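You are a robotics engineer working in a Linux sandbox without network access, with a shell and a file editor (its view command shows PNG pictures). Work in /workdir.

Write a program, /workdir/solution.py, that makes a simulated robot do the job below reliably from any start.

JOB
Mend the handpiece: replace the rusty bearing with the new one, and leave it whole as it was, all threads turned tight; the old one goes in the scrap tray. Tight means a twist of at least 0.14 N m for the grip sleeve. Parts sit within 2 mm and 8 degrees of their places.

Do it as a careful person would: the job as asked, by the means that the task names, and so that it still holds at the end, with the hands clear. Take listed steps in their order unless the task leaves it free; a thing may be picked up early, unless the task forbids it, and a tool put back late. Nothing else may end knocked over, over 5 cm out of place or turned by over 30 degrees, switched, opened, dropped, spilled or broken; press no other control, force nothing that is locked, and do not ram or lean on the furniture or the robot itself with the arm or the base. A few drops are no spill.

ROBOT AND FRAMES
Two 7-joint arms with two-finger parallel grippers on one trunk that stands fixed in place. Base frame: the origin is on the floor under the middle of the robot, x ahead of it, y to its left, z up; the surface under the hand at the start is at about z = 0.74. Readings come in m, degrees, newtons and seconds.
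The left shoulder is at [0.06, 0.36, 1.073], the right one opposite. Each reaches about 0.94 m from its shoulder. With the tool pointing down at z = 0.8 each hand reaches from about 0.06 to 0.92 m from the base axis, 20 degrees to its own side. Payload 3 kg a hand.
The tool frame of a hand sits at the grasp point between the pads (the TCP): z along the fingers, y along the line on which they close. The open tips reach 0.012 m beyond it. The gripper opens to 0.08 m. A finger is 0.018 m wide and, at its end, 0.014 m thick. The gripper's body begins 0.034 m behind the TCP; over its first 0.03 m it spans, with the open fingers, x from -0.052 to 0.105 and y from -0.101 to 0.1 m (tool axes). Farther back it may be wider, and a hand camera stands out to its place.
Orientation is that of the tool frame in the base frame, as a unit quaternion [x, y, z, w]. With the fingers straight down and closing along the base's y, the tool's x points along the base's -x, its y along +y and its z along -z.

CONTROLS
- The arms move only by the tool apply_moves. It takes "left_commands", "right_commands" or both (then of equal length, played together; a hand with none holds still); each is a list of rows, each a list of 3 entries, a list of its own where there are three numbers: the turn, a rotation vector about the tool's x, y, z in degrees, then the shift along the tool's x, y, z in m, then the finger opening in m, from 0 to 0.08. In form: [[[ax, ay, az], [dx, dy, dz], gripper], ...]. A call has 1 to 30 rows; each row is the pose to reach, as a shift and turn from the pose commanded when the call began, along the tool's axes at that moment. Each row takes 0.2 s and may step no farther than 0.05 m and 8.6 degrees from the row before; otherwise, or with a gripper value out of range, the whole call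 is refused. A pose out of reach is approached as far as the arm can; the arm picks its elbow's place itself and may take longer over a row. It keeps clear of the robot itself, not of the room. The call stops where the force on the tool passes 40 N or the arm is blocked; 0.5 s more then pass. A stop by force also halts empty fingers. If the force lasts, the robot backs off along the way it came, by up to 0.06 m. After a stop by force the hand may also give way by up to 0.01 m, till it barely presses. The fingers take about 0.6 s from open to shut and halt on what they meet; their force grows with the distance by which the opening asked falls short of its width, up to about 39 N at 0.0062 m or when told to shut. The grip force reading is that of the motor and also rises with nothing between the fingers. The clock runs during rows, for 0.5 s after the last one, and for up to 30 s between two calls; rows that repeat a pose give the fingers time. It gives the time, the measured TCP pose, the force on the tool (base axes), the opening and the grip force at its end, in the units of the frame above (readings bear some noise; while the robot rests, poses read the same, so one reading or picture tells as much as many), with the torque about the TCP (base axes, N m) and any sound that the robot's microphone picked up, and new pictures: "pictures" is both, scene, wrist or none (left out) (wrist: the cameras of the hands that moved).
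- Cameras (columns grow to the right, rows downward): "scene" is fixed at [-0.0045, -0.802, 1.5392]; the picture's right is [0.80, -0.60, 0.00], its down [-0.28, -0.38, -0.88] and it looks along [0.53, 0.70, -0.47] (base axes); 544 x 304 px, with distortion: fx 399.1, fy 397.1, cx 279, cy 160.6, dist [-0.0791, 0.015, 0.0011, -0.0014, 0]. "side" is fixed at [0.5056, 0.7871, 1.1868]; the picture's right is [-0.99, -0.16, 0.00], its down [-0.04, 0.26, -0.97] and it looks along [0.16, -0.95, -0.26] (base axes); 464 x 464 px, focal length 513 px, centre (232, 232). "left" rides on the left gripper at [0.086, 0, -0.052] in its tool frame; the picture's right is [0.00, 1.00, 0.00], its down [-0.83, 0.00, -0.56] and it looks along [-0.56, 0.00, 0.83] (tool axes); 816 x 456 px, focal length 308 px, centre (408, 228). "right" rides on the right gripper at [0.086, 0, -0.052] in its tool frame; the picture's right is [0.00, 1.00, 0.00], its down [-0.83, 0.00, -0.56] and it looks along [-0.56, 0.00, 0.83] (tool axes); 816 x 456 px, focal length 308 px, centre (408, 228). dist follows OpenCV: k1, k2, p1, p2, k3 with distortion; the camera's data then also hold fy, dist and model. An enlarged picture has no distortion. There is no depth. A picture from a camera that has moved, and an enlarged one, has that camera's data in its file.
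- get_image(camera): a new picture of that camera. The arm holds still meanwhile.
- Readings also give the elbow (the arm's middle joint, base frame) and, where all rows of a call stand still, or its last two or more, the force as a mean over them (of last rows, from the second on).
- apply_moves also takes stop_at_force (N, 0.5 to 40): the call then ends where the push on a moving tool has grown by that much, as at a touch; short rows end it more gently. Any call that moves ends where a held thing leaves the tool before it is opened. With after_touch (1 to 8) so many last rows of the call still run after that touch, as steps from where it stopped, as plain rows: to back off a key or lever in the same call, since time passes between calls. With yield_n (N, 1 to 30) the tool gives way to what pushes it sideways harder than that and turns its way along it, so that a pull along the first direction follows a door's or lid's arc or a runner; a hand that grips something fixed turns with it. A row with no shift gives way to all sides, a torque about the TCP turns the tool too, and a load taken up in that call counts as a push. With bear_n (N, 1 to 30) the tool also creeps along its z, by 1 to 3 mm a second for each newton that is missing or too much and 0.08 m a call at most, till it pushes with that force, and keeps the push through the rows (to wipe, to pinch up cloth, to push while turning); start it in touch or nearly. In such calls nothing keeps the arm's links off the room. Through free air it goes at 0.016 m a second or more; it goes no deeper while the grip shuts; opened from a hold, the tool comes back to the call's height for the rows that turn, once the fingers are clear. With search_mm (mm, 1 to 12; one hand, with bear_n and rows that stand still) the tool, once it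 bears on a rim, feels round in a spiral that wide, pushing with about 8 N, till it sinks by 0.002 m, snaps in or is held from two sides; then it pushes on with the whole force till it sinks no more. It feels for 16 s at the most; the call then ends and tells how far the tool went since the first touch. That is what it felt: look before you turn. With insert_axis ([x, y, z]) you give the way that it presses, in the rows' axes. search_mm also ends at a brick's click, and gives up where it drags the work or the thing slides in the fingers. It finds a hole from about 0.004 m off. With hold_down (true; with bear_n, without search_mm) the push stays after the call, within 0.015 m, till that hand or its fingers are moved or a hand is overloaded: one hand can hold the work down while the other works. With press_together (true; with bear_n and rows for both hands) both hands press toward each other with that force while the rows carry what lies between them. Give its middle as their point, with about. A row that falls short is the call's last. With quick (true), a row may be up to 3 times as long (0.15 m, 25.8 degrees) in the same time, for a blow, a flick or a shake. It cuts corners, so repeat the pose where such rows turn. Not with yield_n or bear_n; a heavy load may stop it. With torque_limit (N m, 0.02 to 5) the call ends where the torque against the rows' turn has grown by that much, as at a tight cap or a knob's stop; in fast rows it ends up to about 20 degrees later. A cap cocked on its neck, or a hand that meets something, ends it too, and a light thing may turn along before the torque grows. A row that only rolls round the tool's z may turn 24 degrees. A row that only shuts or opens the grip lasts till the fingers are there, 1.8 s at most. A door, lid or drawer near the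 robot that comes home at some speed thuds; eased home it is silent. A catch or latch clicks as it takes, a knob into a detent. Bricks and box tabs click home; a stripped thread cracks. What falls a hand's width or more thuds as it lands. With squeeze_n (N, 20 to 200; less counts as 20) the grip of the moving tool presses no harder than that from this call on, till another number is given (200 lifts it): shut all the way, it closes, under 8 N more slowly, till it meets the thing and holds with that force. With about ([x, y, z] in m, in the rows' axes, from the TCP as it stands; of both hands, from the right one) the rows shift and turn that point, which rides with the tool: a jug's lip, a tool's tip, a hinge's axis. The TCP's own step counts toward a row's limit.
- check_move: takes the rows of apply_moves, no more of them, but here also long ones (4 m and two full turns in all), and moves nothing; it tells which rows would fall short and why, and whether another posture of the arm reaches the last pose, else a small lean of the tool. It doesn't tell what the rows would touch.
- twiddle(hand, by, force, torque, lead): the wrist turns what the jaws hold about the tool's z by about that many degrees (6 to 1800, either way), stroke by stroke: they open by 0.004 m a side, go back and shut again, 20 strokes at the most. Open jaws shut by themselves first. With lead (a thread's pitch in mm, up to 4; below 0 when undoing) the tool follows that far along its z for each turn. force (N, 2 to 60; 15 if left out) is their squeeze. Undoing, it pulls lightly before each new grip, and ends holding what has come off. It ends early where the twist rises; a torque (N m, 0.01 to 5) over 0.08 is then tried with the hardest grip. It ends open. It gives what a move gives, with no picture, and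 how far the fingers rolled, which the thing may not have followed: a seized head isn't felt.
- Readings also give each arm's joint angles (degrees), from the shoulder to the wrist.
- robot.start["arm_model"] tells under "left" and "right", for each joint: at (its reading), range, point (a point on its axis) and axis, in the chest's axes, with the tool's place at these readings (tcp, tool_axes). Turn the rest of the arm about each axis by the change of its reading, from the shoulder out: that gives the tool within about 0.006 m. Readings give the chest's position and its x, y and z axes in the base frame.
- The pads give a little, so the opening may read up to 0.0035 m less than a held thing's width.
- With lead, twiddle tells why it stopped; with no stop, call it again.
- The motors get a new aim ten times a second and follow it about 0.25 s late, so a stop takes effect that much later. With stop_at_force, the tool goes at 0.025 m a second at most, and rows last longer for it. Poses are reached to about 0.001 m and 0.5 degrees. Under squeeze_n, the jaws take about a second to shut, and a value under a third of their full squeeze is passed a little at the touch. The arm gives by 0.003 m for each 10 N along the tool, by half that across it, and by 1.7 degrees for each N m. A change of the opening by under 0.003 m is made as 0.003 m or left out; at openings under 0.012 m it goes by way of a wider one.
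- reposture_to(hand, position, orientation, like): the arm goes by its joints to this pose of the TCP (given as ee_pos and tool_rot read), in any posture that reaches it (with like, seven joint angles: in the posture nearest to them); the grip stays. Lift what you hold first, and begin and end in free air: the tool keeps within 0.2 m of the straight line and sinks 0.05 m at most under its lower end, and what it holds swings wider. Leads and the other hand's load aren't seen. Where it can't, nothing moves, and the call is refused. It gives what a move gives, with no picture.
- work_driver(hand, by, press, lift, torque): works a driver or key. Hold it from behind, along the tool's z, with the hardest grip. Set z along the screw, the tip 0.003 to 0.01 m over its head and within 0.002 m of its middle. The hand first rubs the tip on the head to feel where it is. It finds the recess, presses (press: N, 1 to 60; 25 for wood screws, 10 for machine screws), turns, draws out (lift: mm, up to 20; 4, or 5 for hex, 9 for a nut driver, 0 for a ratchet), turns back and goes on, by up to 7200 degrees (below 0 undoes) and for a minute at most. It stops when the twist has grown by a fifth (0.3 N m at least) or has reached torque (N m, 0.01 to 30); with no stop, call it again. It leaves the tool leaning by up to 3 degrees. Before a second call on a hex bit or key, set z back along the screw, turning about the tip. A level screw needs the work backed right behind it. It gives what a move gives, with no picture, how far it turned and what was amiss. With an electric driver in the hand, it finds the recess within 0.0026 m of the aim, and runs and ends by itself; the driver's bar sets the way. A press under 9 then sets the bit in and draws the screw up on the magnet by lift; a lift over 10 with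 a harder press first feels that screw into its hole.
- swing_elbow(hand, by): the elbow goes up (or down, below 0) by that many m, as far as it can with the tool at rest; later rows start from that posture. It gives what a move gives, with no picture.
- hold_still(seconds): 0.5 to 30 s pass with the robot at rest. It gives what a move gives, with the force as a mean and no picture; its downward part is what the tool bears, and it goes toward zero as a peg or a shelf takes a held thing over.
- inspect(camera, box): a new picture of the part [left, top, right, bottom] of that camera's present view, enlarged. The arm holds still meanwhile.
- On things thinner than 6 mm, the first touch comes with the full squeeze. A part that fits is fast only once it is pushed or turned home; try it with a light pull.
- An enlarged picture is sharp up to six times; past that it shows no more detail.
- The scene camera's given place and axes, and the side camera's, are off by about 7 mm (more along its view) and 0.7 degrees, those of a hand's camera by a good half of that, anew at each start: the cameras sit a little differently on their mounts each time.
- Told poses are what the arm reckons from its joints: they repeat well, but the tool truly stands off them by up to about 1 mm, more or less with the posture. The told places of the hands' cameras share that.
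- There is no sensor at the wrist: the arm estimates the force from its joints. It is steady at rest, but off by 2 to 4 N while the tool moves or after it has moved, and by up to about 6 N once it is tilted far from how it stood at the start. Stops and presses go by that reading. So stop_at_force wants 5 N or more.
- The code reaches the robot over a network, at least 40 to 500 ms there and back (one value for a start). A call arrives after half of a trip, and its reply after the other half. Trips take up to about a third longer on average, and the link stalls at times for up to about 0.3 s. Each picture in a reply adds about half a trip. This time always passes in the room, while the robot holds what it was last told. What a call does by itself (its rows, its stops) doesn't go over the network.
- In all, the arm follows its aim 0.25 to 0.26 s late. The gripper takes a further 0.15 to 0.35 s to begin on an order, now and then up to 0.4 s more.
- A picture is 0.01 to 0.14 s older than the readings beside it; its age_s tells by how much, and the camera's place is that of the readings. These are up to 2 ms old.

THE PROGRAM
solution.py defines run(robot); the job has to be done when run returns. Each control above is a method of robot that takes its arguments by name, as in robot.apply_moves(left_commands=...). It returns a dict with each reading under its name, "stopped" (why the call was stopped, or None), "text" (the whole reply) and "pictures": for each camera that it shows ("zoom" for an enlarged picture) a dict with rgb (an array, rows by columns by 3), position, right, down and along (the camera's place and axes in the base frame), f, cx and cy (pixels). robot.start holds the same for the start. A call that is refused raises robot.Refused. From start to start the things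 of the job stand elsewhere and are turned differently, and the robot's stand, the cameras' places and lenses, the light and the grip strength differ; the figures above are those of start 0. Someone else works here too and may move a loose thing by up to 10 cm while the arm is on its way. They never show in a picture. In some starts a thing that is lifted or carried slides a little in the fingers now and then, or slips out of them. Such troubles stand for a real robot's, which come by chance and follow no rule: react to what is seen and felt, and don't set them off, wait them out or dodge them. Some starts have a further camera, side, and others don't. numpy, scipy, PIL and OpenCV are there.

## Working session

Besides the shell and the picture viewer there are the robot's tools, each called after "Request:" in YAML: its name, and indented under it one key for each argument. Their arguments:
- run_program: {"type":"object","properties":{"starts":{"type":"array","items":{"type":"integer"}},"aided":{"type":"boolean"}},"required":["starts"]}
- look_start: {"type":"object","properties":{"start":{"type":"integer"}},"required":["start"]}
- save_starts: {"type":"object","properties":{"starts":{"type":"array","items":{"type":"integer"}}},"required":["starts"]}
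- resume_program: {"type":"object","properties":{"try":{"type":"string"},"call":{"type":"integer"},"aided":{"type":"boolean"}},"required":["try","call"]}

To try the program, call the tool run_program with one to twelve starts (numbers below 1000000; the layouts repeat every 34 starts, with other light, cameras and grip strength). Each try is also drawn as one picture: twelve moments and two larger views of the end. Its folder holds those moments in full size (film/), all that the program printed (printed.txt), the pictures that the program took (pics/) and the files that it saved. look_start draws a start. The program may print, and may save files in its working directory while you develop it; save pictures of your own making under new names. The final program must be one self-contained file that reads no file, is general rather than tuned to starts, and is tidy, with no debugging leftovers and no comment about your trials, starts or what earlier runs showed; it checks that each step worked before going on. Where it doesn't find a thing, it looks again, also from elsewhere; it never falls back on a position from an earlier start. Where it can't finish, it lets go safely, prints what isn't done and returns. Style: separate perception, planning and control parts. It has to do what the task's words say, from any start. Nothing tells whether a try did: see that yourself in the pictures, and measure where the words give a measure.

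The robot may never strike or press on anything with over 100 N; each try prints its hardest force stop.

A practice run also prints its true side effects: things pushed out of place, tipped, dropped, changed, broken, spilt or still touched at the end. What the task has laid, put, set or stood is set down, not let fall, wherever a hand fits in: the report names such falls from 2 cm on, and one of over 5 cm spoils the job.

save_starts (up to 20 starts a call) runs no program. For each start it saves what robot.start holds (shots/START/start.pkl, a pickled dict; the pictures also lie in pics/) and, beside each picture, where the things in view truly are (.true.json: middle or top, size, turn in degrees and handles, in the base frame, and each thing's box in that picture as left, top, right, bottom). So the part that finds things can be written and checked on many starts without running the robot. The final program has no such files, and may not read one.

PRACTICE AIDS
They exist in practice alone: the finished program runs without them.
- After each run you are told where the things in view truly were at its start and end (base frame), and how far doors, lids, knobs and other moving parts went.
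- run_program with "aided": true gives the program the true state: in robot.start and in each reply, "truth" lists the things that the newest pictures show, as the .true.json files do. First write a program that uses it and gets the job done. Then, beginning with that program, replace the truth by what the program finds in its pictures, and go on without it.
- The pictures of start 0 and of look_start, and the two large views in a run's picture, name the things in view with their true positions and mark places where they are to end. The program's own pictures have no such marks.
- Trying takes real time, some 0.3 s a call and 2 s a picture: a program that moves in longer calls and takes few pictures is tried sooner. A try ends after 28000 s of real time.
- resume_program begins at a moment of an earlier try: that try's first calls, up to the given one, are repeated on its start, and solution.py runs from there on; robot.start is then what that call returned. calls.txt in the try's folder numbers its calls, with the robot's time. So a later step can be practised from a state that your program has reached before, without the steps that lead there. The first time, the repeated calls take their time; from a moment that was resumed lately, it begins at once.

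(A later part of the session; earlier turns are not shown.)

```bash
cd /workdir && cat dev/src/00_head.py dev/src/10_shapes.py dev/src/15_parts.py
```

```text
"""Replace the rusty bearing of a handpiece and leave the handpiece whole.

The file has five parts: geometry and the shapes of the things, perception, planning, control,
and the job itself.  Lengths are in metres and angles in degrees unless a name says otherwise.
"""
from contextlib import suppress
from copy import copy
from dataclasses import dataclass, field, replace
from functools import cached_property
from itertools import islice

import cv2
import numpy as np
from scipy import ndimage
from scipy.spatial.distance import cdist
from scipy.spatial.transform import Rotation

# ======================================================================================
# Geometry
# ======================================================================================

MM = 0.001
UP = np.array([0.0, 0.0, 1.0])
TABLE_Z = 0.74


def unit(v):
    v = np.asarray(v, float)
    return v / np.maximum(np.linalg.norm(v, axis=-1, keepdims=True), 1e-12)


def norm(v):
    return float(np.linalg.norm(v))


def turned(vector):
    """Rotation matrix of a rotation vector."""
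    return Rotation.from_rotvec(vector, degrees=True).as_matrix()


def turn_of(matrix):
    """Rotation vector of a rotation matrix."""
    return Rotation.from_matrix(matrix).as_rotvec(degrees=True)


def angle_between(a, b):
    return float(np.degrees(np.arccos(np.clip(unit(a) @ unit(b), -1, 1))))


def aligning(a, b):
    """The smallest rotation that takes the direction a to the direction b."""
    pivot = np.cross(a, b)
    if norm(pivot) < 1e-9:
        pivot = np.cross(a, [0.3, 0.5, 0.8])
    return turned(unit(pivot) * angle_between(a, b))


def at_height(point, z):
    return np.array([point[0], point[1], z], float)


def heading(vector):
    return float(np.degrees(np.arctan2(vector[1], vector[0])))


def towards(angle):
    return np.array([np.cos(np.radians(angle)), np.sin(np.radians(angle)), 0.0])


def wrapped(angle):
    return (angle + 180.0) % 360.0 - 180.0


def lattice(*axes):
    """All combinations of the given coordinates, one point a row."""
    return np.stack(np.meshgrid(*axes, indexing='ij'), -1).reshape(-1, len(axes)).astype(float)


def span(reach, step):
    """Values from -reach to reach, zero among them."""
    count = int(round(reach / step))
    return np.arange(-count, count + 1) * step


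@dataclass(frozen=True)
class Pose:
    p: np.ndarray
    R: np.ndarray = field(default_factory=lambda: np.eye(3))

    @property
    def axis(self):
        return self.R[:, 2]

    @property
    def is_upright(self):
        return self.axis[2] > 0.7

    def place(self, points):
        return np.asarray(points, float) @ self.R.T + self.p

    def local(self, points):
        return (np.asarray(points, float) - self.p) @ self.R

    def inverse(self):
        return Pose(-self.p @ self.R, self.R.T)

    def __matmul__(self, other):
        return Pose(self.place(other.p), self.R @ other.R)

    def shifted(self, vector):
        return Pose(self.p + vector, self.R)

    def raised(self, height):
        return self.shifted(height * UP)

    def at_height(self, z):
        return Pose(at_height(self.p, z), self.R)

    def swung(self, rotation, pivot):
        return Pose(pivot + rotation @ (self.p - pivot), rotation @ self.R)


# ======================================================================================
# Shapes
# ======================================================================================

class Shape:
    """Something whose edges can be looked for in a picture."""
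    spins = [0]         # turns about its z axis that look different
    spin_sd = 0.0
    size_sd = 0.015
    black = False


class TurnedShape(Shape):
    """A body of revolution about its z axis, with its foot at the origin.

    All lists hold (radius, height) in mm: `outside` runs up the outside, `bore` down the
    inside, and `rings` are further circles that show as edges.  `slopes` are the angles by
    which its axis may point down when it lies on a level surface.
    """
    CELL = 0.1 * MM

    def __init__(self, outside, bore, rings, slopes=(0,), black=False):
        self.slopes, self.black = slopes, black
        self.outside = np.array(outside, float) * MM
        self.rings = np.array(rings, float).reshape(-1, 2) * MM
        self.radius, self.length = self.outside.max(0)
        self.middle = UP * self.length / 2
        self.spacing = float(np.clip(self.radius / 9, 0.45 * MM, 1.2 * MM))
        section = np.vstack([self.outside, np.array(bore, float) * MM])
        section[section[:, 0] == 0, 0] = -MM
        solid = np.zeros((int(self.length / self.CELL) + 6, int(self.radius / self.CELL) + 6), np.uint8)
        cv2.fillPoly(solid, [np.rint(section / self.CELL).astype(np.int32) + (0, 2)], 1)
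        self.solid = cv2.erode(solid, np.ones((5, 5), np.uint8)) > 0

    def contains(self, points):
        column = (np.hypot(points[..., 0], points[..., 1]) / self.CELL + 0.5).astype(int)
        row = (points[..., 2] / self.CELL + 2.5).astype(int)
        return self.solid[row.clip(0, self.solid.shape[0] - 1), column.clip(0, self.solid.shape[1] - 1)]

    def lowest(self, pose):
        """The height of its lowest point in a pose."""
        radii, heights = self.outside.T
        return pose.p[2] + (heights * pose.axis[2] - radii * norm(pose.axis[:2])).min()

    def resting(self, pose, z):
        """A pose, raised or lowered till the shape rests on a surface at a height."""
        return pose.raised(z - self.lowest(pose))

    def lying(self, place, angle, slope):
        """Its pose when it lies over a point of a surface, with its top toward a heading."""
        rotation = turned(angle * UP) @ turned([0, 90 + slope, 0])
        return self.resting(Pose(place - rotation @ self.middle, rotation), place[2])

    def arc(self, radius, height, start, end):
        count = int(round(abs(end - start) * radius / self.spacing))
        angles = start + (np.arange(count) + 0.5) / max(count, 1) * (end - start)
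        cos, sin = np.cos(angles), np.sin(angles)
        return np.column_stack([radius * cos, radius * sin, height + 0 * cos]), np.column_stack([-sin, cos, 0 * cos])

    def silhouette(self, eye):
        """Lines along the flanks where they turn away from the eye, joined by arcs."""
        bearing, distance = np.arctan2(eye[1], eye[0]), max(np.hypot(eye[0], eye[1]), 1e-6)
        corners = np.vstack([[0, self.outside[0, 1]], self.outside, [0, self.length]])
        pieces, previous = [], None
        for (r0, h0), (r1, h1) in zip(corners, corners[1:]):
            cosine = (r0 + (r1 - r0) / max(h1 - h0, 1e-9) * (eye[2] - h0)) / distance
            half = np.arccos(np.clip(cosine, -1, 1))
            for sign in (-1, 1):
                if previous is not None:
                    pieces.append(self.arc(r0, h0, bearing + sign * previous, bearing + sign * half))
                if abs(cosine) < 0.99:
                    outward = towards(np.degrees(bearing + sign * half))
                    pieces.append(straight(r0 * outward + h0 * UP, r1 * outward + h1 * UP, 1.3 * self.spacing))
            previous = half
        return pieces

    def outline(self, eye):
        """Points and tangents of the edges that can be seen from a place."""
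        pieces = self.silhouette(eye) + [self.arc(radius, height, 0, 2 * np.pi) for radius, height in self.rings
                                         if abs(unit(eye - height * UP)[2]) > 0.25]
        points, tangents = (np.vstack(column) for column in zip(*pieces))
        depths = np.arange(0.6 * MM, min(self.length + 2 * self.radius, 0.04), 0.7 * MM)
        hidden = self.contains(points[:, None] + depths[:, None] * unit(eye - points)[:, None]).any(1)
        return points[~hidden], tangents[~hidden]


class CoilShape(Shape):
    """A spring about its z axis, with its foot at the origin and some of each end wound flat.  Sizes in mm."""
    spins, spin_sd, black = range(0, 360, 30), 20.0, True

    def __init__(self, radius, length, wire, turns, flat):
        self.radius, self.length, self.wire = radius * MM, length * MM, wire * MM / 2
        self.middle = UP * self.length / 2
        wound = np.linspace(0, turns, 200)
        heights = np.interp(wound, [flat, turns - flat], [1.4 * self.wire, self.length - 1.4 * self.wire])
        self.line = np.array([(self.radius - self.wire) * towards(360 * turn) for turn in wound]) + np.outer(heights, UP)

    def outline(self, eye):
        """Points and tangents of the edges that stand against the background."""
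        tangents = unit(np.gradient(self.line, axis=0))
        aside = self.wire * unit(np.cross(tangents, eye - self.line))
        points = np.vstack([self.line + aside, self.line - aside])
        offsets = self.line - points[:, None]
        along = np.einsum('ijk,ik->ij', offsets, unit(eye - points))
        hidden = ((abs(along) > 2 * self.wire) & ((offsets ** 2).sum(2) - along ** 2 < 1.4 * self.wire ** 2)).any(1)
        return points[~hidden], np.vstack([tangents, tangents])[~hidden]


class WireShape(Shape):
    """A shape given by pieces of edge that are always in sight."""
    size_sd = 0.0

    def __init__(self, pieces):
        self.points, self.tangents = (np.vstack(column) for column in zip(*pieces))
        self.middle = self.points.mean(0)

    def outline(self, eye):
        return self.points, self.tangents


def straight(start, end, spacing):
    """Points and tangents along a straight edge."""
    count = int(round(norm(end - start) / spacing))
    shares = (np.arange(count)[:, None] + 0.5) / max(count, 1)
    return start + shares * (end - start), np.tile(unit(end - start), (count, 1))


# Edges of one fingertip in the tool frame (mm), with y counted from the face of its pad.
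FINGER_EDGES = np.array([
    [(9.09, 9.52, -5.0), (9.09, 9.48, 9.0)], [(9.09, 14.46, -5.0), (9.09, 14.24, 9.0)],
    [(-6.5, 8.0, -6.18), (9.0, 8.03, -6.18)], [(-6.76, 0.8, -6.5), (-7.16, 8.0, -6.5)],
    [(8.75, 1.0, -5.36), (8.75, 8.3, -5.39)], [(8.75, 1.0, 9.67), (8.75, 14.0, 9.95)]]) * MM
FINGER_BLOCKS = [lattice((-9.3, 9.3), (-0.4, 15), (-6.5, 10)) * MM,
                 np.vstack([lattice((-10, 10), (8, 17), [-6]), lattice((-10, 10), (19, 28), [-30])]) * MM]
CAMERA_MOUNT = Pose(np.array([86.6, 0, -52.4]) * MM,
                    Rotation.from_matrix([[0, -0.8263, -0.5633], [1, 0, 0], [0, -0.5633, 0.8263]]).as_matrix())


def on_both_fingers(points, opening):
    return [(points + (0, opening / 2, 0)) * (1, side, 1) for side in (1, -1)]


def finger_shape(opening):
    return WireShape([straight(*edge, 0.7 * MM) for edges in on_both_fingers(FINGER_EDGES, opening) for edge in edges])


# Length, width and height of the larger things.
PLATE_SIZE = (0.110, 0.085, 0.006)
CLAMP_SIZE = (0.049, 0.049, 0.038)
CLAMP_SCREW = lattice([-0.029, 0.029], span(0.018, 0.006), [0.026])      # where its head may stand out
BLOCK_SIZE = (0.060, 0.034, 0.020)
TRAY_SIZE = (0.100, 0.080, 0.022)
CARD_SIZE = (0.420, 0.193, 0.265)


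def bearing_shape(radius, height, seal_outer, seal_inner):
    edge = radius - 0.27
    return TurnedShape([(edge, 0), (radius, 0.27), (radius, height - 0.27), (edge, height)],
                       [(3.2, height), (3.2, 0)], [(ring, height) for ring in (edge, seal_outer, seal_inner, 3.2)])


def bur_shape(shank_from):
    """The bur, leaving out the end of the shank that is sunk in something."""
    head = [(2.1, 33.9), (3, 35.3), (3, 43.3), (2.48, 45.5), (1.64, 47.5), (0.86, 48.8)]
    return TurnedShape([(1.17, shank_from), (1.17, 33.8)] + head, [(0, 48.8), (0, shank_from)], [(1.17, 30.4)], [-3])


SPARE_OPENING = 0.011


@dataclass(frozen=True, eq=False)
class Part:
    name: str
    shape: TurnedShape
    seat: float                 # height of its foot in the whole handpiece
    mouth: float                # height of its foot when it first meets the handpiece on the way on
    grip: float                 # height of the TCP over its foot when it is taken standing
    waist: float                # distance from its foot to where it is taken lying
    righting: float             # the most that it may lean when let go, and still come to stand
    reversible: bool = False    # both of its ends are alike
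    sure: float = 0.42          # the support from which a fit of its shape is believed

    @property
    def width(self):
        return 2 * self.shape.radius

    @property
    def opening(self):
        return self.width + SPARE_OPENING

    def field(self, reach):
        """The size of a picture that shows the part in any pose, within some reach of its middle."""
        return self.width + self.shape.length + 2 * reach


SPINDLE_TOP = 0.882
BARE_HANDPIECE = ((0.0135, 0.826), (0.003, SPINDLE_TOP))      # radius and top of its body and of its spindle
CONE_TOP = 0.890
HANDPIECE_TOP = 0.917
LOWEST_TCP_OVER_SPINDLE = 0.8485
HOLE_DEPTH = 0.015
TRAY_FLOOR = 0.744
CARD_LEAN = 30.0

BUR = Part('bur', bur_shape(0), seat=0.868, mouth=CONE_TOP, grip=0.0425, waist=0.0393, righting=-np.inf)
CONE = Part('nose cone',
            TurnedShape([(11.5, 0), (11.5, 10.9), (4.6, 26.4), (3.8, 27)], [(1.9, 27), (1.9, 22), (4, 20), (9, 6), (9, 0)],
                        [(1.9, 27), (9, 0), (11.5, 0)], slopes=(0, 22)),
            seat=0.863, mouth=0.869, grip=0.014, waist=0.0065, righting=42, sure=0.6)
SLEEVE = Part('grip sleeve',
              TurnedShape([(13.5, 0), (13.5, 23.2), (11.46, 48), (8.96, 48), (8.96, 54)],
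                          [(7.85, 54), (7.85, 40), (11, 10), (11, 0)],
                          [(11.46, 48), (8.96, 48), (8.96, 54), (7.85, 54), (11, 0), (13.5, 0)], slopes=[4]),
              seat=0.815, mouth=0.833, grip=0.0355, waist=0.018, righting=25, sure=0.55)
FRONT_BEARING = Part('front bearing', bearing_shape(7.5, 6.05, 6.13, 4.77),
                     seat=0.855, mouth=SPINDLE_TOP, grip=0.013, waist=0.003, righting=55, reversible=True)
SPRING = Part('spring',
              TurnedShape([(5.2, 0.2), (5.75, 0.45), (5.95, 1), (5.95, 9), (5.75, 9.55), (5.2, 9.8)],
                          [(0, 9.8), (0, 0.2)], [], black=True),
              seat=0.845, mouth=SPINDLE_TOP, grip=0.0135, waist=0.005, righting=38, reversible=True)
SPACER = Part('spacer',
              TurnedShape([(5.7, 0), (6, 0.3), (6, 11.7), (5.7, 12)], [(3.27, 12), (3.27, 0)],
                          [(3.27, 12), (5.7, 12), (6, 11.7)]),
              seat=0.833, mouth=SPINDLE_TOP, grip=0.0165, waist=0.006, righting=36, reversible=True)
RUSTY_BEARING = Part('rusty bearing', bearing_shape(8.5, 7, 7.1, 4.72),
                     seat=0.826, mouth=SPINDLE_TOP, grip=0.0135, waist=0.0035, righting=55, reversible=True)
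NEW_BEARING = replace(RUSTY_BEARING, name='new bearing')
BEARINGS = (FRONT_BEARING, RUSTY_BEARING, NEW_BEARING)
STACK = (RUSTY_BEARING, SPACER, SPRING, FRONT_BEARING, SLEEVE, CONE, BUR)       # in the order in which they go on

HELD_SPRING = CoilShape(5.95, 10, 1.47, 4, 0.6)      # light only shows between its coils when it is held up
SUNK_BUR = bur_shape(23)
BUR_BAND = 0.0307 * UP                              # the green mark on the bur's shank
SEAL_POINTS = np.array([0.0059 * towards(angle) for angle in range(0, 360, 20)])
HOLE_PLACES = lattice([-0.018, 0, 0.018], [0], [BLOCK_SIZE[2]])
HOLES = WireShape([(place + points, tangents) for place in HOLE_PLACES
                   for points, tangents in [SUNK_BUR.arc(1.75 * MM, 0, 0, 2 * np.pi)]])
```

```bash
cd /workdir && cat dev/src/20_fit.py dev/src/25_table.py dev/src/28_locate.py | head -c 29500
```

```text
# ======================================================================================
# Perception: fitting shapes to the edges in a picture
# ======================================================================================

class View:
    """A picture, the pose of its camera, and the outlines of what stands in front of the scene."""

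    def __init__(self, picture, mount_error=Pose(np.zeros(3))):
        self.rgb = np.asarray(picture['rgb'], np.float32)
        axes = np.column_stack([picture['right'], picture['down'], picture['along']])
        self.told = Pose(np.asarray(picture['position'], float), Rotation.from_matrix(axes).as_matrix())
        self.camera = self.told @ mount_error
        self.tool = self.told @ CAMERA_MOUNT.inverse()
        self.table_tint = np.zeros(3)
        self.f = float(picture['f'])
        self.centre = np.array([picture['cx'], picture['cy']], float) - 0.5
        self.blind = np.zeros(self.rgb.shape[:2], np.uint8)

    def project(self, points):
        local = self.camera.local(points)
        return self.centre + self.f * local[..., :2] / np.maximum(local[..., 2:], 1e-3)

    def on_level(self, pixels, z):
        """Where the rays through the pixels meet a horizontal plane."""
        slopes = (np.asarray(pixels, float) - self.centre) / self.f
        rays = np.concatenate([slopes, np.ones_like(slopes[..., :1])], -1) @ self.camera.R.T
        return self.camera.p + rays * (z - self.camera.p[2]) / np.minimum(rays[..., 2:], -1e-3)

    def pixels_per_metre(self, point):
        return self.f / max(self.camera.local(point)[2], 0.02)

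    def cover(self, corners):
        """Mark the outline of a convex body as hiding what lies behind it."""
        hull = cv2.convexHull(np.clip(self.project(corners), -9999, 9999).astype(np.int32))
        cv2.fillConvexPoly(self.blind, hull, 1)

    def ignoring(self, bodies):
        view = copy(self)
        view.blind = self.blind.copy()
        for corners in bodies:
            view.cover(corners)
        return view

    def shows(self, pixels, border=3):
        height, width = self.blind.shape
        u, v = np.moveaxis(np.rint(pixels).astype(int), -1, 0)
        inside = (u >= border) & (u < width - border) & (v >= border) & (v < height - border)
        return inside & (self.blind[v.clip(0, height - 1), u.clip(0, width - 1)] == 0)

    def redrawn(self, image, point, per_mm):
        """The view with another image in it, shrunk to so many pixels a mm at a point."""
        scale = min(1.0, per_mm / (self.pixels_per_metre(point) * MM))
        view = copy(self)
        view.rgb = cv2.resize(image.astype(np.float32), None, fx=scale, fy=scale, interpolation=cv2.INTER_AREA)
        view.blind = cv2.resize(self.blind, None, fx=scale, fy=scale, interpolation=cv2.INTER_NEAREST)
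        view.f, view.centre = self.f * scale, (self.centre + 0.5) * scale - 0.5
        for name in ('smooth', 'edges'):
            vars(view).pop(name, None)
        return view

    def silhouettes(self, point):
        """A coarser view that only tells black things from the rest, with the gleams on them wiped out."""
        matt = cv2.morphologyEx(self.smooth.max(2), cv2.MORPH_OPEN, disc(0.3 * MM * self.pixels_per_metre(point)))
        shade = np.interp(matt / np.exp(self.table_tint[2]), [0.35, 0.7], [0, 30])
        return self.redrawn(np.dstack([shade] * 3), point, 5)

    def hues(self, point):
        """A coarser view of the colours, in which gleams and shadows hardly show."""
        return self.redrawn(tint_of(self.smooth) * (300, 300, 20), point, 2.2)

    @cached_property
    def smooth(self):
        return cv2.GaussianBlur(self.rgb, (0, 0), 0.8)

    def colours(self, points):
        pixels = self.project(points)
        return sample(self.smooth, pixels[self.shows(pixels)][None])[0] if self.shows(pixels).any() else np.zeros((0, 3))

    @cached_property
    def edges(self):
        """Edge strength and doubled edge angle as a vector field, and the grain of the picture."""
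        image = cv2.GaussianBlur(self.rgb, (0, 0), 1.3)
        gu, gv = (cv2.Sobel(image, cv2.CV_32F, *order, scale=1 / 8) for order in ((1, 0), (0, 1)))
        vectors = np.dstack([(gu * gu - gv * gv).sum(2), 2 * (gu * gv).sum(2)])
        power = np.linalg.norm(vectors, axis=2)
        strength = np.sqrt(power)
        grain = max(float(np.percentile(strength, 40)), 0.25)
        ridge = np.clip(strength - cv2.GaussianBlur(strength, (0, 0), 2.5) * 0.8, 0, None)
        vectors *= (ridge / (ridge + 2.5 * grain) / (power + 1e-6) * (self.blind == 0))[..., None]
        return vectors.astype(np.float32), grain


def disc(radius):
    size = 2 * max(1, int(round(radius))) + 1
    return cv2.getStructuringElement(cv2.MORPH_ELLIPSE, (size, size))


def sample(image, pixels):
    """Interpolated values of an image at a two-dimensional array of pixels."""
    return cv2.remap(image, np.asarray(pixels, np.float32), None, cv2.INTER_LINEAR, borderMode=cv2.BORDER_CONSTANT)


def projected_outline(shape, pose, view):
    """Points on the visible edges of a shape, their pixels, and the edge normals in the picture."""
    points, tangents = shape.outline(pose.local(view.camera.p))
    points, tangents = pose.place(points), tangents @ pose.R.T
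    pixels = view.project(points)
    along = unit(view.project(points + 1e-4 * tangents) - pixels)
    return points, pixels, np.column_stack([-along[:, 1], along[:, 0]])


def search_shape(shape, view, pose, offsets, step, keep=3):
    """The shifts of a pose, out of a lattice of the given step, where its edges match best, with their scores."""
    points, _, normals = projected_outline(shape, pose, view)
    thinned = slice(None, None, max(1, len(points) // 140))
    points, normals = points[thinned], normals[thinned]
    wanted = np.column_stack([normals[:, 0] ** 2 - normals[:, 1] ** 2, 2 * normals[:, 0] * normals[:, 1]])
    blur = max(0.45 * step * view.pixels_per_metre(pose.p), 0.6)
    vectors = cv2.GaussianBlur(view.edges[0], (0, 0), blur)
    scores = np.concatenate([(sample(vectors, view.project(points + chunk[:, None])) * wanted).sum(2).mean(1)
                             for chunk in np.array_split(offsets, 1 + len(offsets) // 4000)])
    best = []
    while len(best) < keep and np.isfinite(scores.max()):
        offset = offsets[scores.argmax()]
        best.append((scores.max(), pose.shifted(offset)))
        scores[np.linalg.norm(offsets - offset, axis=1) < 3.1 * step] = -np.inf
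    return best


def match_edges(view, pixels, normals, reach):
    """For each point: how far along its normal the likeliest edge lies, and how distinct it is."""
    steps = span(reach + 1.5, 0.5)
    lines = pixels[:, None] + steps[:, None] * normals[:, None]
    along = np.column_stack([normals[:, 1], -normals[:, 0]])[:, None]
    profile = sum(sample(view.smooth, lines + shift * along) for shift in (-1.5, 0, 1.5)) / 3
    slope = np.linalg.norm(profile[:, 3:] - profile[:, :-3], axis=2) / 1.5
    steps = (steps[3:] + steps[:-3]) / 2
    peaks = (slope[:, 1:-1] > slope[:, :-2]) & (slope[:, 1:-1] >= slope[:, 2:])
    distinct = np.clip(slope[:, 1:-1] - 1.5 * view.edges[1], 0, None)
    distinct = distinct / (distinct + 3 * view.edges[1]) * peaks
    best = (distinct * np.exp(-0.5 * (steps[1:-1] / (0.8 * reach)) ** 2)).argmax(1)
    rows = np.arange(len(pixels))
    before, peak, after = (slope[rows, best + k] for k in range(3))
    fraction = np.clip(0.5 * (before - after) / np.minimum(before - 2 * peak + after, -1e-6), -0.5, 0.5)
    return steps[best + 1] + 0.5 * fraction, distinct[rows, best]


@dataclass
class Fit:
    pose: Pose
    support: float      # share of the shape's visible edges that the pictures bear out
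    seen: float         # share of the shape's edges that lie in the pictures


def refine_shape(shape, views, pose, shift_sd, turn_sd, basis=np.eye(3), reach=6.0):
    """Slide a shape onto the edges.  The spreads, along the basis, say how freely it may move.

    The shape may also spin about its axis, and seem a little larger or smaller than it is.
    """
    spread = np.maximum([*shift_sd, *np.radians([*turn_sd, shape.spin_sd]), shape.size_sd], 1e-7)
    moved, support, seen = np.zeros(8), 0.0, 0.0
    for radius in [max(reach * share, 1.5) for share in (1, 0.8, 0.6, 0.45, 0.3, 0.3, 0.25)]:
        pivot, pivots = pose.place(shape.middle), np.vstack([basis.T, pose.axis])
        slopes, gaps, weights, total = [], [], [], 0
        for view in views:
            points, pixels, normals = projected_outline(shape, pose, view)
            total += len(points)
            shown = view.shows(pixels)
            if not shown.any():
                continue
            points, pixels, normals = points[shown], pixels[shown], normals[shown]
            gap, weight = match_edges(view, pixels, normals, radius)
            motions = [*basis.T, *(np.cross(axis, points - pivot) for axis in pivots), points - pivot]
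            slopes.append(np.column_stack([((view.project(points + 1e-5 * motion) - pixels) * normals).sum(1) / 1e-5
                                           for motion in motions]))
            gaps.append(gap)
            weights.append(weight)
        if sum(map(len, gaps)) < 12:
            return Fit(pose, 0.0, 0.0)
        slope, gap, weight = np.vstack(slopes) * spread, np.concatenate(gaps), np.concatenate(weights)
        step = np.zeros(8)
        for _ in range(4):
            trust = 0.25 * weight / (1 + ((gap - slope @ step) / (0.4 * radius)) ** 2) ** 2
            step = np.linalg.solve(slope.T @ (slope * trust[:, None]) + np.eye(8), slope.T @ (trust * gap) - moved)
        moved[:7] += step[:7]
        support = float(np.mean(np.minimum(1.6 * weight, 1) * np.exp(-0.5 * (gap - slope @ step) ** 2)))
        seen = len(gap) / total
        step = step * spread
        pose = pose.swung(turned(np.degrees(step[3:7] @ pivots)), pivot).shifted(basis @ step[:3])
    return Fit(pose, support, seen)


def locate_shape(shape, view, guesses, offsets, step, shift_sd, turn_sd=(0, 0, 0), basis=np.eye(3), keep=5):
    """Search round each guess, refine the best matches, and return the best fit."""
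    if shape.black:
        view = view.silhouettes(guesses[0].p)
    spun = [Pose(guess.p, guess.R @ turned(spin * UP)) for guess in guesses for spin in shape.spins]
    matches = sorted((match for pose in spun for match in search_shape(shape, view, pose, offsets, step)),
                     key=lambda match: -match[0])
    reach = float(np.clip(1.2 * step * view.pixels_per_metre(guesses[0].p), 3, 14))
    fits = [refine_shape(shape, [view], pose, shift_sd, turn_sd, basis, reach) for _, pose in matches[:max(keep, len(shape.spins))]]
    return max(fits, key=lambda fit: fit.support * min(1.0, 0.5 + fit.seen))


# ======================================================================================
# Perception: telling the things on the table by their colours
# ======================================================================================

def tint_of(rgb):
    """Logarithms of red over green, of blue over green, and of green."""
    red, green, blue = np.moveaxis(np.log(rgb + 6.0), -1, 0)
    return np.stack([red - green, blue - green, green], -1)


def table_tint(view):
    """The tint of the table, which fills most of the space before the robot."""
    colours = view.colours(lattice(np.arange(0.5, 0.86, 0.01), span(0.35, 0.01), [TABLE_Z]))
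    return np.median(tint_of(colours if len(colours) else view.rgb.reshape(-1, 3)), 0)


# The tests take tints from which the table's tint has been subtracted.
def is_table(red, blue, light):
    return (abs(red) < 0.07) & (blue > -0.2) & (blue < 0.09) & (light > -0.9)


def is_blue(red, blue, light):
    return (blue > 0.14) & (blue - red > 0.15)


def is_red(red, blue, light):
    return (red > 0.5) & (blue > -0.1)


def is_wood(red, blue, light):
    return (red > 0.13) & (blue < -0.13) & (light > -0.9)


def is_green(red, blue, light):
    return (red < -0.35) & (blue < -0.15)


def is_paper(red, blue, light):
    return (red > 0.09) & (blue > -0.08) & (light > -0.3)


@dataclass
class Patch:
    """The rectangle round a connected area; its long side lies along the x axis of its pose."""
    pose: Pose
    length: float
    width: float
    table_around: float


class TopView:
    """Pictures laid onto a horizontal plane, one layer for each."""

    def __init__(self, views, centre, reach, cell, z=TABLE_Z):
        steps = span(reach, cell)
        self.cell = cell
        self.points = (at_height(centre, z) + lattice(steps, steps, [0])).reshape(len(steps), len(steps), 3)
        pixels = [view.project(self.points) for view in views]
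        self.shown = np.array([view.shows(where) for view, where in zip(views, pixels)])
        self.tints = np.array([tint_of(sample(view.smooth, where)) - view.table_tint
                               for view, where in zip(views, pixels)])
        self.table = self.anywhere(is_table)

    def anywhere(self, test):
        return (test(*np.moveaxis(self.tints, -1, 0)) & self.shown).any(0)

    def disc(self, radius):
        return disc(radius / self.cell)

    def patches(self, mask, gap):
        """The connected areas of a mask, with narrow gaps bridged."""
        labels, count = ndimage.label(cv2.morphologyEx(mask.astype(np.uint8), cv2.MORPH_CLOSE, self.disc(gap)))
        patches = []
        for label in np.nonzero(np.bincount(labels.ravel())[1:] >= 4)[0] + 1:
            area = labels == label
            centre, sides, angle = cv2.minAreaRect((self.points[area][:, :2] / MM).astype(np.float32))
            inner, outer = (cv2.dilate(area.astype(np.uint8), self.disc(radius)) for radius in (0.006, 0.016))
            ring = (outer > inner) & self.shown.any(0)
            pose = Pose(at_height(np.array(centre) * MM, TABLE_Z), turned(UP * (angle + 90 * (sides[1] > sides[0]))))
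            patches.append(Patch(pose, max(sides) * MM + self.cell, min(sides) * MM + self.cell,
                                 float(self.table[ring].mean()) if ring.any() else 0.0))
        return patches


def find_rectangle(views, centre, reach, test, size):
    """Pose of the flat-topped thing of a given colour and size that stands on the table, or None."""
    length, width, height = size
    top = TopView(views, centre, reach, 2 * MM, TABLE_Z + 0.8 * height)
    rated = [(abs(np.log(patch.length / length)) + abs(np.log(patch.width / width)) + 1 - patch.table_around, patch)
             for patch in top.patches(top.anywhere(test) & ~top.table, 3 * MM) if patch.table_around > 0.35]
    misfit, patch = min(rated, key=lambda pair: pair[0], default=(np.inf, None))
    return patch.pose if misfit < 1.1 else None


def find_card(views, centre):
    """Pose of the front edge of the card's foot, with x pointing into the card, or None."""
    top = TopView(views, centre, 0.5, 4 * MM)
    paper = (top.anywhere(is_paper) & ~top.table).astype(np.float32)
    table = top.table.astype(np.float32)
    half = CARD_SIZE[0] / 2
    behind = lattice([0.004, 0.008], span(half - 0.005, 0.012), [0])
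    before = np.vstack([lattice([-0.004, -0.008], span(half - 0.005, 0.012), [0]),
                        lattice([0.002], [-half - 0.02, -half - 0.012, half + 0.012, half + 0.02] * 5, [0])])
    border = (cv2.dilate(table, top.disc(top.cell)) * paper > 0) & (np.linalg.norm(top.points - centre, axis=2) < 0.35)
    feet = top.points[border]
    best, pose = 0.62, None
    for angle in np.arange(0, 360, 1.5):
        rotation = turned(UP * angle)
        facing = feet[(feet - centre) @ rotation[:, 0] > 0.05]
        if len(facing):
            scores = np.prod([sample(layer, (facing[:, None] + probes @ rotation.T - top.points[0, 0])[..., 1::-1]
                                     / top.cell).mean(1) for layer, probes in ((paper, behind), (table, before))], 0)
            if scores.max() > best:
                best, pose = scores.max(), Pose(facing[scores.argmax()], rotation)
    return pose


def sharp_patches(view, centre, reach):
    """The small things with sharp edges that a picture shows on the bare table."""
    top = TopView([view], centre, reach, 1.5 * MM, TABLE_Z + 0.003)
    in_the_open = cv2.erode(top.shown[0].astype(np.uint8), top.disc(0.004)) > 0
    edges = (cv2.morphologyEx(top.tints[0], cv2.MORPH_GRADIENT, top.disc(top.cell)) > (0.15, 0.2, 0.35)).any(2)
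    near_edges = cv2.dilate((edges & in_the_open).astype(np.uint8), top.disc(0.003)) > 0
    return [patch for patch in top.patches(near_edges & in_the_open & ~top.table, 3 * MM)
            if patch.width > 0.004 and 0.008 < patch.length < 0.15 and patch.table_around > 0.6]


def faint_patches(view, centre, reach):
    """The places on the bare table with far more fine detail than the picture's grain.  A thin grey part shows so."""
    top = TopView([view], centre, reach, 2 * MM)
    table = cv2.morphologyEx(top.table.astype(np.uint8), cv2.MORPH_CLOSE, top.disc(0.008))
    bare = cv2.erode(table * top.shown[0], top.disc(0.012)) > 0
    if not bare.any():
        return []
    light = np.log(view.rgb.mean(2) + 6)
    ripple = ndimage.gaussian_filter(light, 0.8) - ndimage.gaussian_filter(light, 2.5)
    detail = bare * sample(ndimage.gaussian_filter(ripple ** 2, 3), view.project(top.points))
    peaks = (detail == ndimage.maximum_filter(detail, 25)) & (detail > 40 * np.median(detail[bare]))
    return [Patch(Pose(place), 0.01, 0.01, 1.0) for place in top.points[peaks]]


def find_strays(views, known_bodies, centre, reach, finder):
    """Patches on the table that belong to none of the known things, the nearest first."""
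    patches = [patch for view in views for patch in finder(view.ignoring(known_bodies), centre, reach)]
    strays = []
    for patch in sorted(patches, key=lambda patch: norm(patch.pose.p - centre)):
        if all(norm(patch.pose.p - other.pose.p) > 0.012 for other in strays):
            strays.append(patch)
    return strays


# ======================================================================================
# Perception: finding the parts
# ======================================================================================

def measure_mount(picture, opening):
    """How a hand's camera sits off its told place, judged by the fingers, and how well they were seen."""
    view = View(picture)
    offsets = lattice(span(0.008, 0.0007), span(0.008, 0.0007), span(0.012, 0.001)) @ view.told.R.T
    fit = locate_shape(finger_shape(opening), view, [view.tool], offsets, 0.0007, [0.003] * 3, [0.2] * 3)
    return CAMERA_MOUNT.inverse() @ fit.pose.inverse() @ view.told, fit.support


def locate_resting(part, view, guess, reach):
    """A part that rests as a guessed pose has it, within some reach of that place."""
    shape, guesses, turn_sd = part.shape, [guess], [0, 0, 0]
    if not guess.is_upright:
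        turn_sd = [3, 3, 5]
    elif part is BUR:
        shape, turn_sd = SUNK_BUR, [3, 3, 0]
        guesses = [Pose(guess.p, turned(lean)) for lean in lattice(span(3, 3), span(3, 3), [0])]
    step = max(0.4 * MM, reach / 30)
    offsets = lattice(span(reach, step), span(reach, step), [0])
    return locate_shape(shape, view, guesses, offsets, step, [0.003, 0.003, 0.0002], turn_sd)


def sight_plane(pose, tool):
    """Normal of the plane through a hand's camera and a part's axis.  One picture tells no more of the part's lean."""
    return unit(np.cross(pose.axis, pose.p - (tool @ CAMERA_MOUNT).p))


def set_in_planes(pose, pivot, normals):
    """A pose, swung about a point on its axis till the axis lies in two planes."""
    axis = np.cross(*normals)
    return pose.swung(aligning(pose.axis, axis * np.sign(axis @ pose.axis)), pose.place(pivot * UP))


def locate_lying_bur(view, place, reach):
    """The bur is too thin to be searched for by its edges alone, so its green band is found first."""
    top = TopView([view], place, reach + 0.012, 0.4 * MM, place[2] + BUR.shape.radius)
    green = top.points[top.anywhere(is_green)]
    if len(green) < 8:
        return Fit(Pose(place), 0.0, 0.0)
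    poses = [BUR.shape.lying(place, angle, *BUR.shape.slopes) for angle in range(0, 360, 3)]
    guesses = [pose.shifted(np.median(green, 0) - pose.place(BUR_BAND)) for pose in poses]
    offsets = lattice(span(0.001, 0.0005), span(0.001, 0.0005), [0])
    return locate_shape(BUR.shape, view, guesses, offsets, 0.0005, [0.001, 0.001, 0.0003], [3, 3, 3], keep=8)


def locate_in_any_pose(part, view, place, reach):
    """A part that lies or stands near a point of a surface."""
    if part is BUR:
        return locate_lying_bur(view, place, reach)
    shape, step = part.shape, reach / 20
    angles = np.linspace(0, 360, max(18, int(shape.length / 0.0008)), endpoint=False)
    guesses = [shape.lying(place, angle, slope) for angle in angles for slope in shape.slopes]
    offsets = lattice(span(reach, step), span(reach, step), [0])

    def lying_in(picture):
        return locate_shape(shape, picture, guesses, offsets, step, [0.003, 0.003, 0.0003], [3, 3, 6], keep=10)

    fits = [lying_in(view), locate_resting(part, view, Pose(place), reach)]
    if part is SLEEVE:      # its flanks are fainter than the gleams and grooves that run along them
        fits.append(locate_resting(part, view, lying_in(view.hues(place)).pose, 0.002))
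    return max(fits, key=lambda fit: fit.support)


def stands_out(shape, view, pose):
    """The share of a shape's area whose colour is not found round it."""
    body = np.zeros_like(view.blind)
    circles = [view.project(pose.place([radius * towards(angle) + height * UP for angle in range(0, 360, 20)]))
               for radius, height in shape.outside]
    for pair in zip(circles, circles[1:]):
        cv2.fillConvexPoly(body, cv2.convexHull(np.vstack(pair).astype(np.int32)), 1)
    gap = cv2.distanceTransform(1 - body, cv2.DIST_L2, 3) / view.pixels_per_metre(pose.p)
    own, around = (view.smooth[area & (view.blind == 0)] for area in (body > 0, (gap > 0.0015) & (gap < 0.005)))
    if min(len(own), len(around)) < 20:
        return 0.0
    own, around = (tint_of(colours[::1 + len(colours) // 500]) / (0.06, 0.06, 0.2) for colours in (own, around))
    return float(np.mean((cdist(own, around, 'chebyshev') < 1).mean(1) < 0.04))


def resembles(part, view, pose):
    """Whether the colours at a pose suit a part.  The new bearing differs from the rusty one in its blue seal."""
    if stands_out(part.shape, view, pose) < 0.4:
        return False
    if part.shape is not NEW_BEARING.shape:
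        return True
    face = part.shape.length * UP * (pose.local(view.camera.p)[2] > 0)
    tints = tint_of(view.colours(pose.place(SEAL_POINTS + face))) - view.table_tint
    return (is_blue(*tints.T).sum() > len(tints) / 3) == (part is NEW_BEARING)


def locate_on_axis(part, view, axis, lowest, highest):
    """A part that sits on the spindle with its foot between two heights."""
    offsets = lattice(span(0.0004, 0.0004), span(0.0004, 0.0004), np.arange(0, highest - lowest, 0.0004))
    return locate_shape(SUNK_BUR if part is BUR else part.shape, view, [Pose(at_height(axis, lowest))], offsets, 0.0004,
                        [0.0001, 0.0001, 0.003], [2, 2, 0])


@dataclass(frozen=True)
class Hold:
    """How a part sits in the fingers: its foot in the tool frame, and the hand's tilt that sets it upright."""
    part: Part
    foot: np.ndarray
    tilt: float
    askew: bool = False     # it is not held square, so it is only good for laying down again

    @staticmethod
    def of(part, tool, pose):
        held = tool.inverse() @ pose
        tilt = float(np.degrees(np.arctan2(held.axis[0], -held.axis[2])))
        if part.reversible and abs(tilt) > 90:
            return Hold(part, held.place(part.shape.length * UP), wrapped(tilt + 180))
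        return Hold(part, held.p, tilt)

    @property
    def pose(self):
        return Pose(self.foot, turned([0, -self.tilt, 0]) @ np.diag([1.0, -1, -1]))

    @property
    def is_sound(self):
        """Whether the part can be fitted to the handpiece with this hold."""
        if self.askew:
            return False
        if self.part is BUR:
            return -65 < self.tilt < 50
        return abs(self.tilt) < 17 and -self.foot @ self.pose.axis < self.part.grip + 0.003


def locate_in_fingers(view, expected, slid=False, turn=0):
    """Fit a held part that may have slid far and turned by up to an angle.  Returns the hold and its support."""
    part, tool = expected.part, view.tool
    shape, pose = HELD_SPRING if part is SPRING else part.shape, tool @ expected.pose
    frame = np.column_stack([np.cross(tool.R[:, 1], pose.axis), tool.R[:, 1], pose.axis])
    if slid:
        pad = tool.place([0, 0, 0.006])
        guesses = [pose.swung(turned(tool.R[:, 1] * angle), pad) for angle in span(turn, 4 if part is SLEEVE else 8)]
        across = 0.0 if part is BUR else 0.004      # the bur is too thin for its distance to be told
        offsets = lattice(span(across, 0.0005), [0], np.arange(-0.012, 0.005, 0.0005)) @ frame.T
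        fit = locate_shape(shape, view, guesses, offsets, 0.0005, [0.0002 + across / 5, 0.0003, 0.001],
                           [0.5, 0.7 + turn / 20, 0], frame, 12)
    else:
        offsets = lattice([0], span(0.0004, 0.0004), span(0.0016, 0.0004)) @ frame.T
        fit = locate_shape(shape, view, [pose], offsets, 0.0004, [0.0002, 0.0003, 0.001], [0.5, 0.7, 0], frame)
    return Hold.of(part, tool, fit.pose), fit.support


def locate_holes(view, block):
    """Pose of the block, made exact by the rims of its holes."""
    guesses = [block.swung(turned(UP * turn), block.p) for turn in (-6, -3, 0, 3, 6)]
    offsets = lattice(span(0.007, 0.0005), span(0.007, 0.0005), [0])
    return locate_shape(HOLES, view, guesses, offsets, 0.0005, [0.002, 0.002, 0], [0, 0, 3])
```

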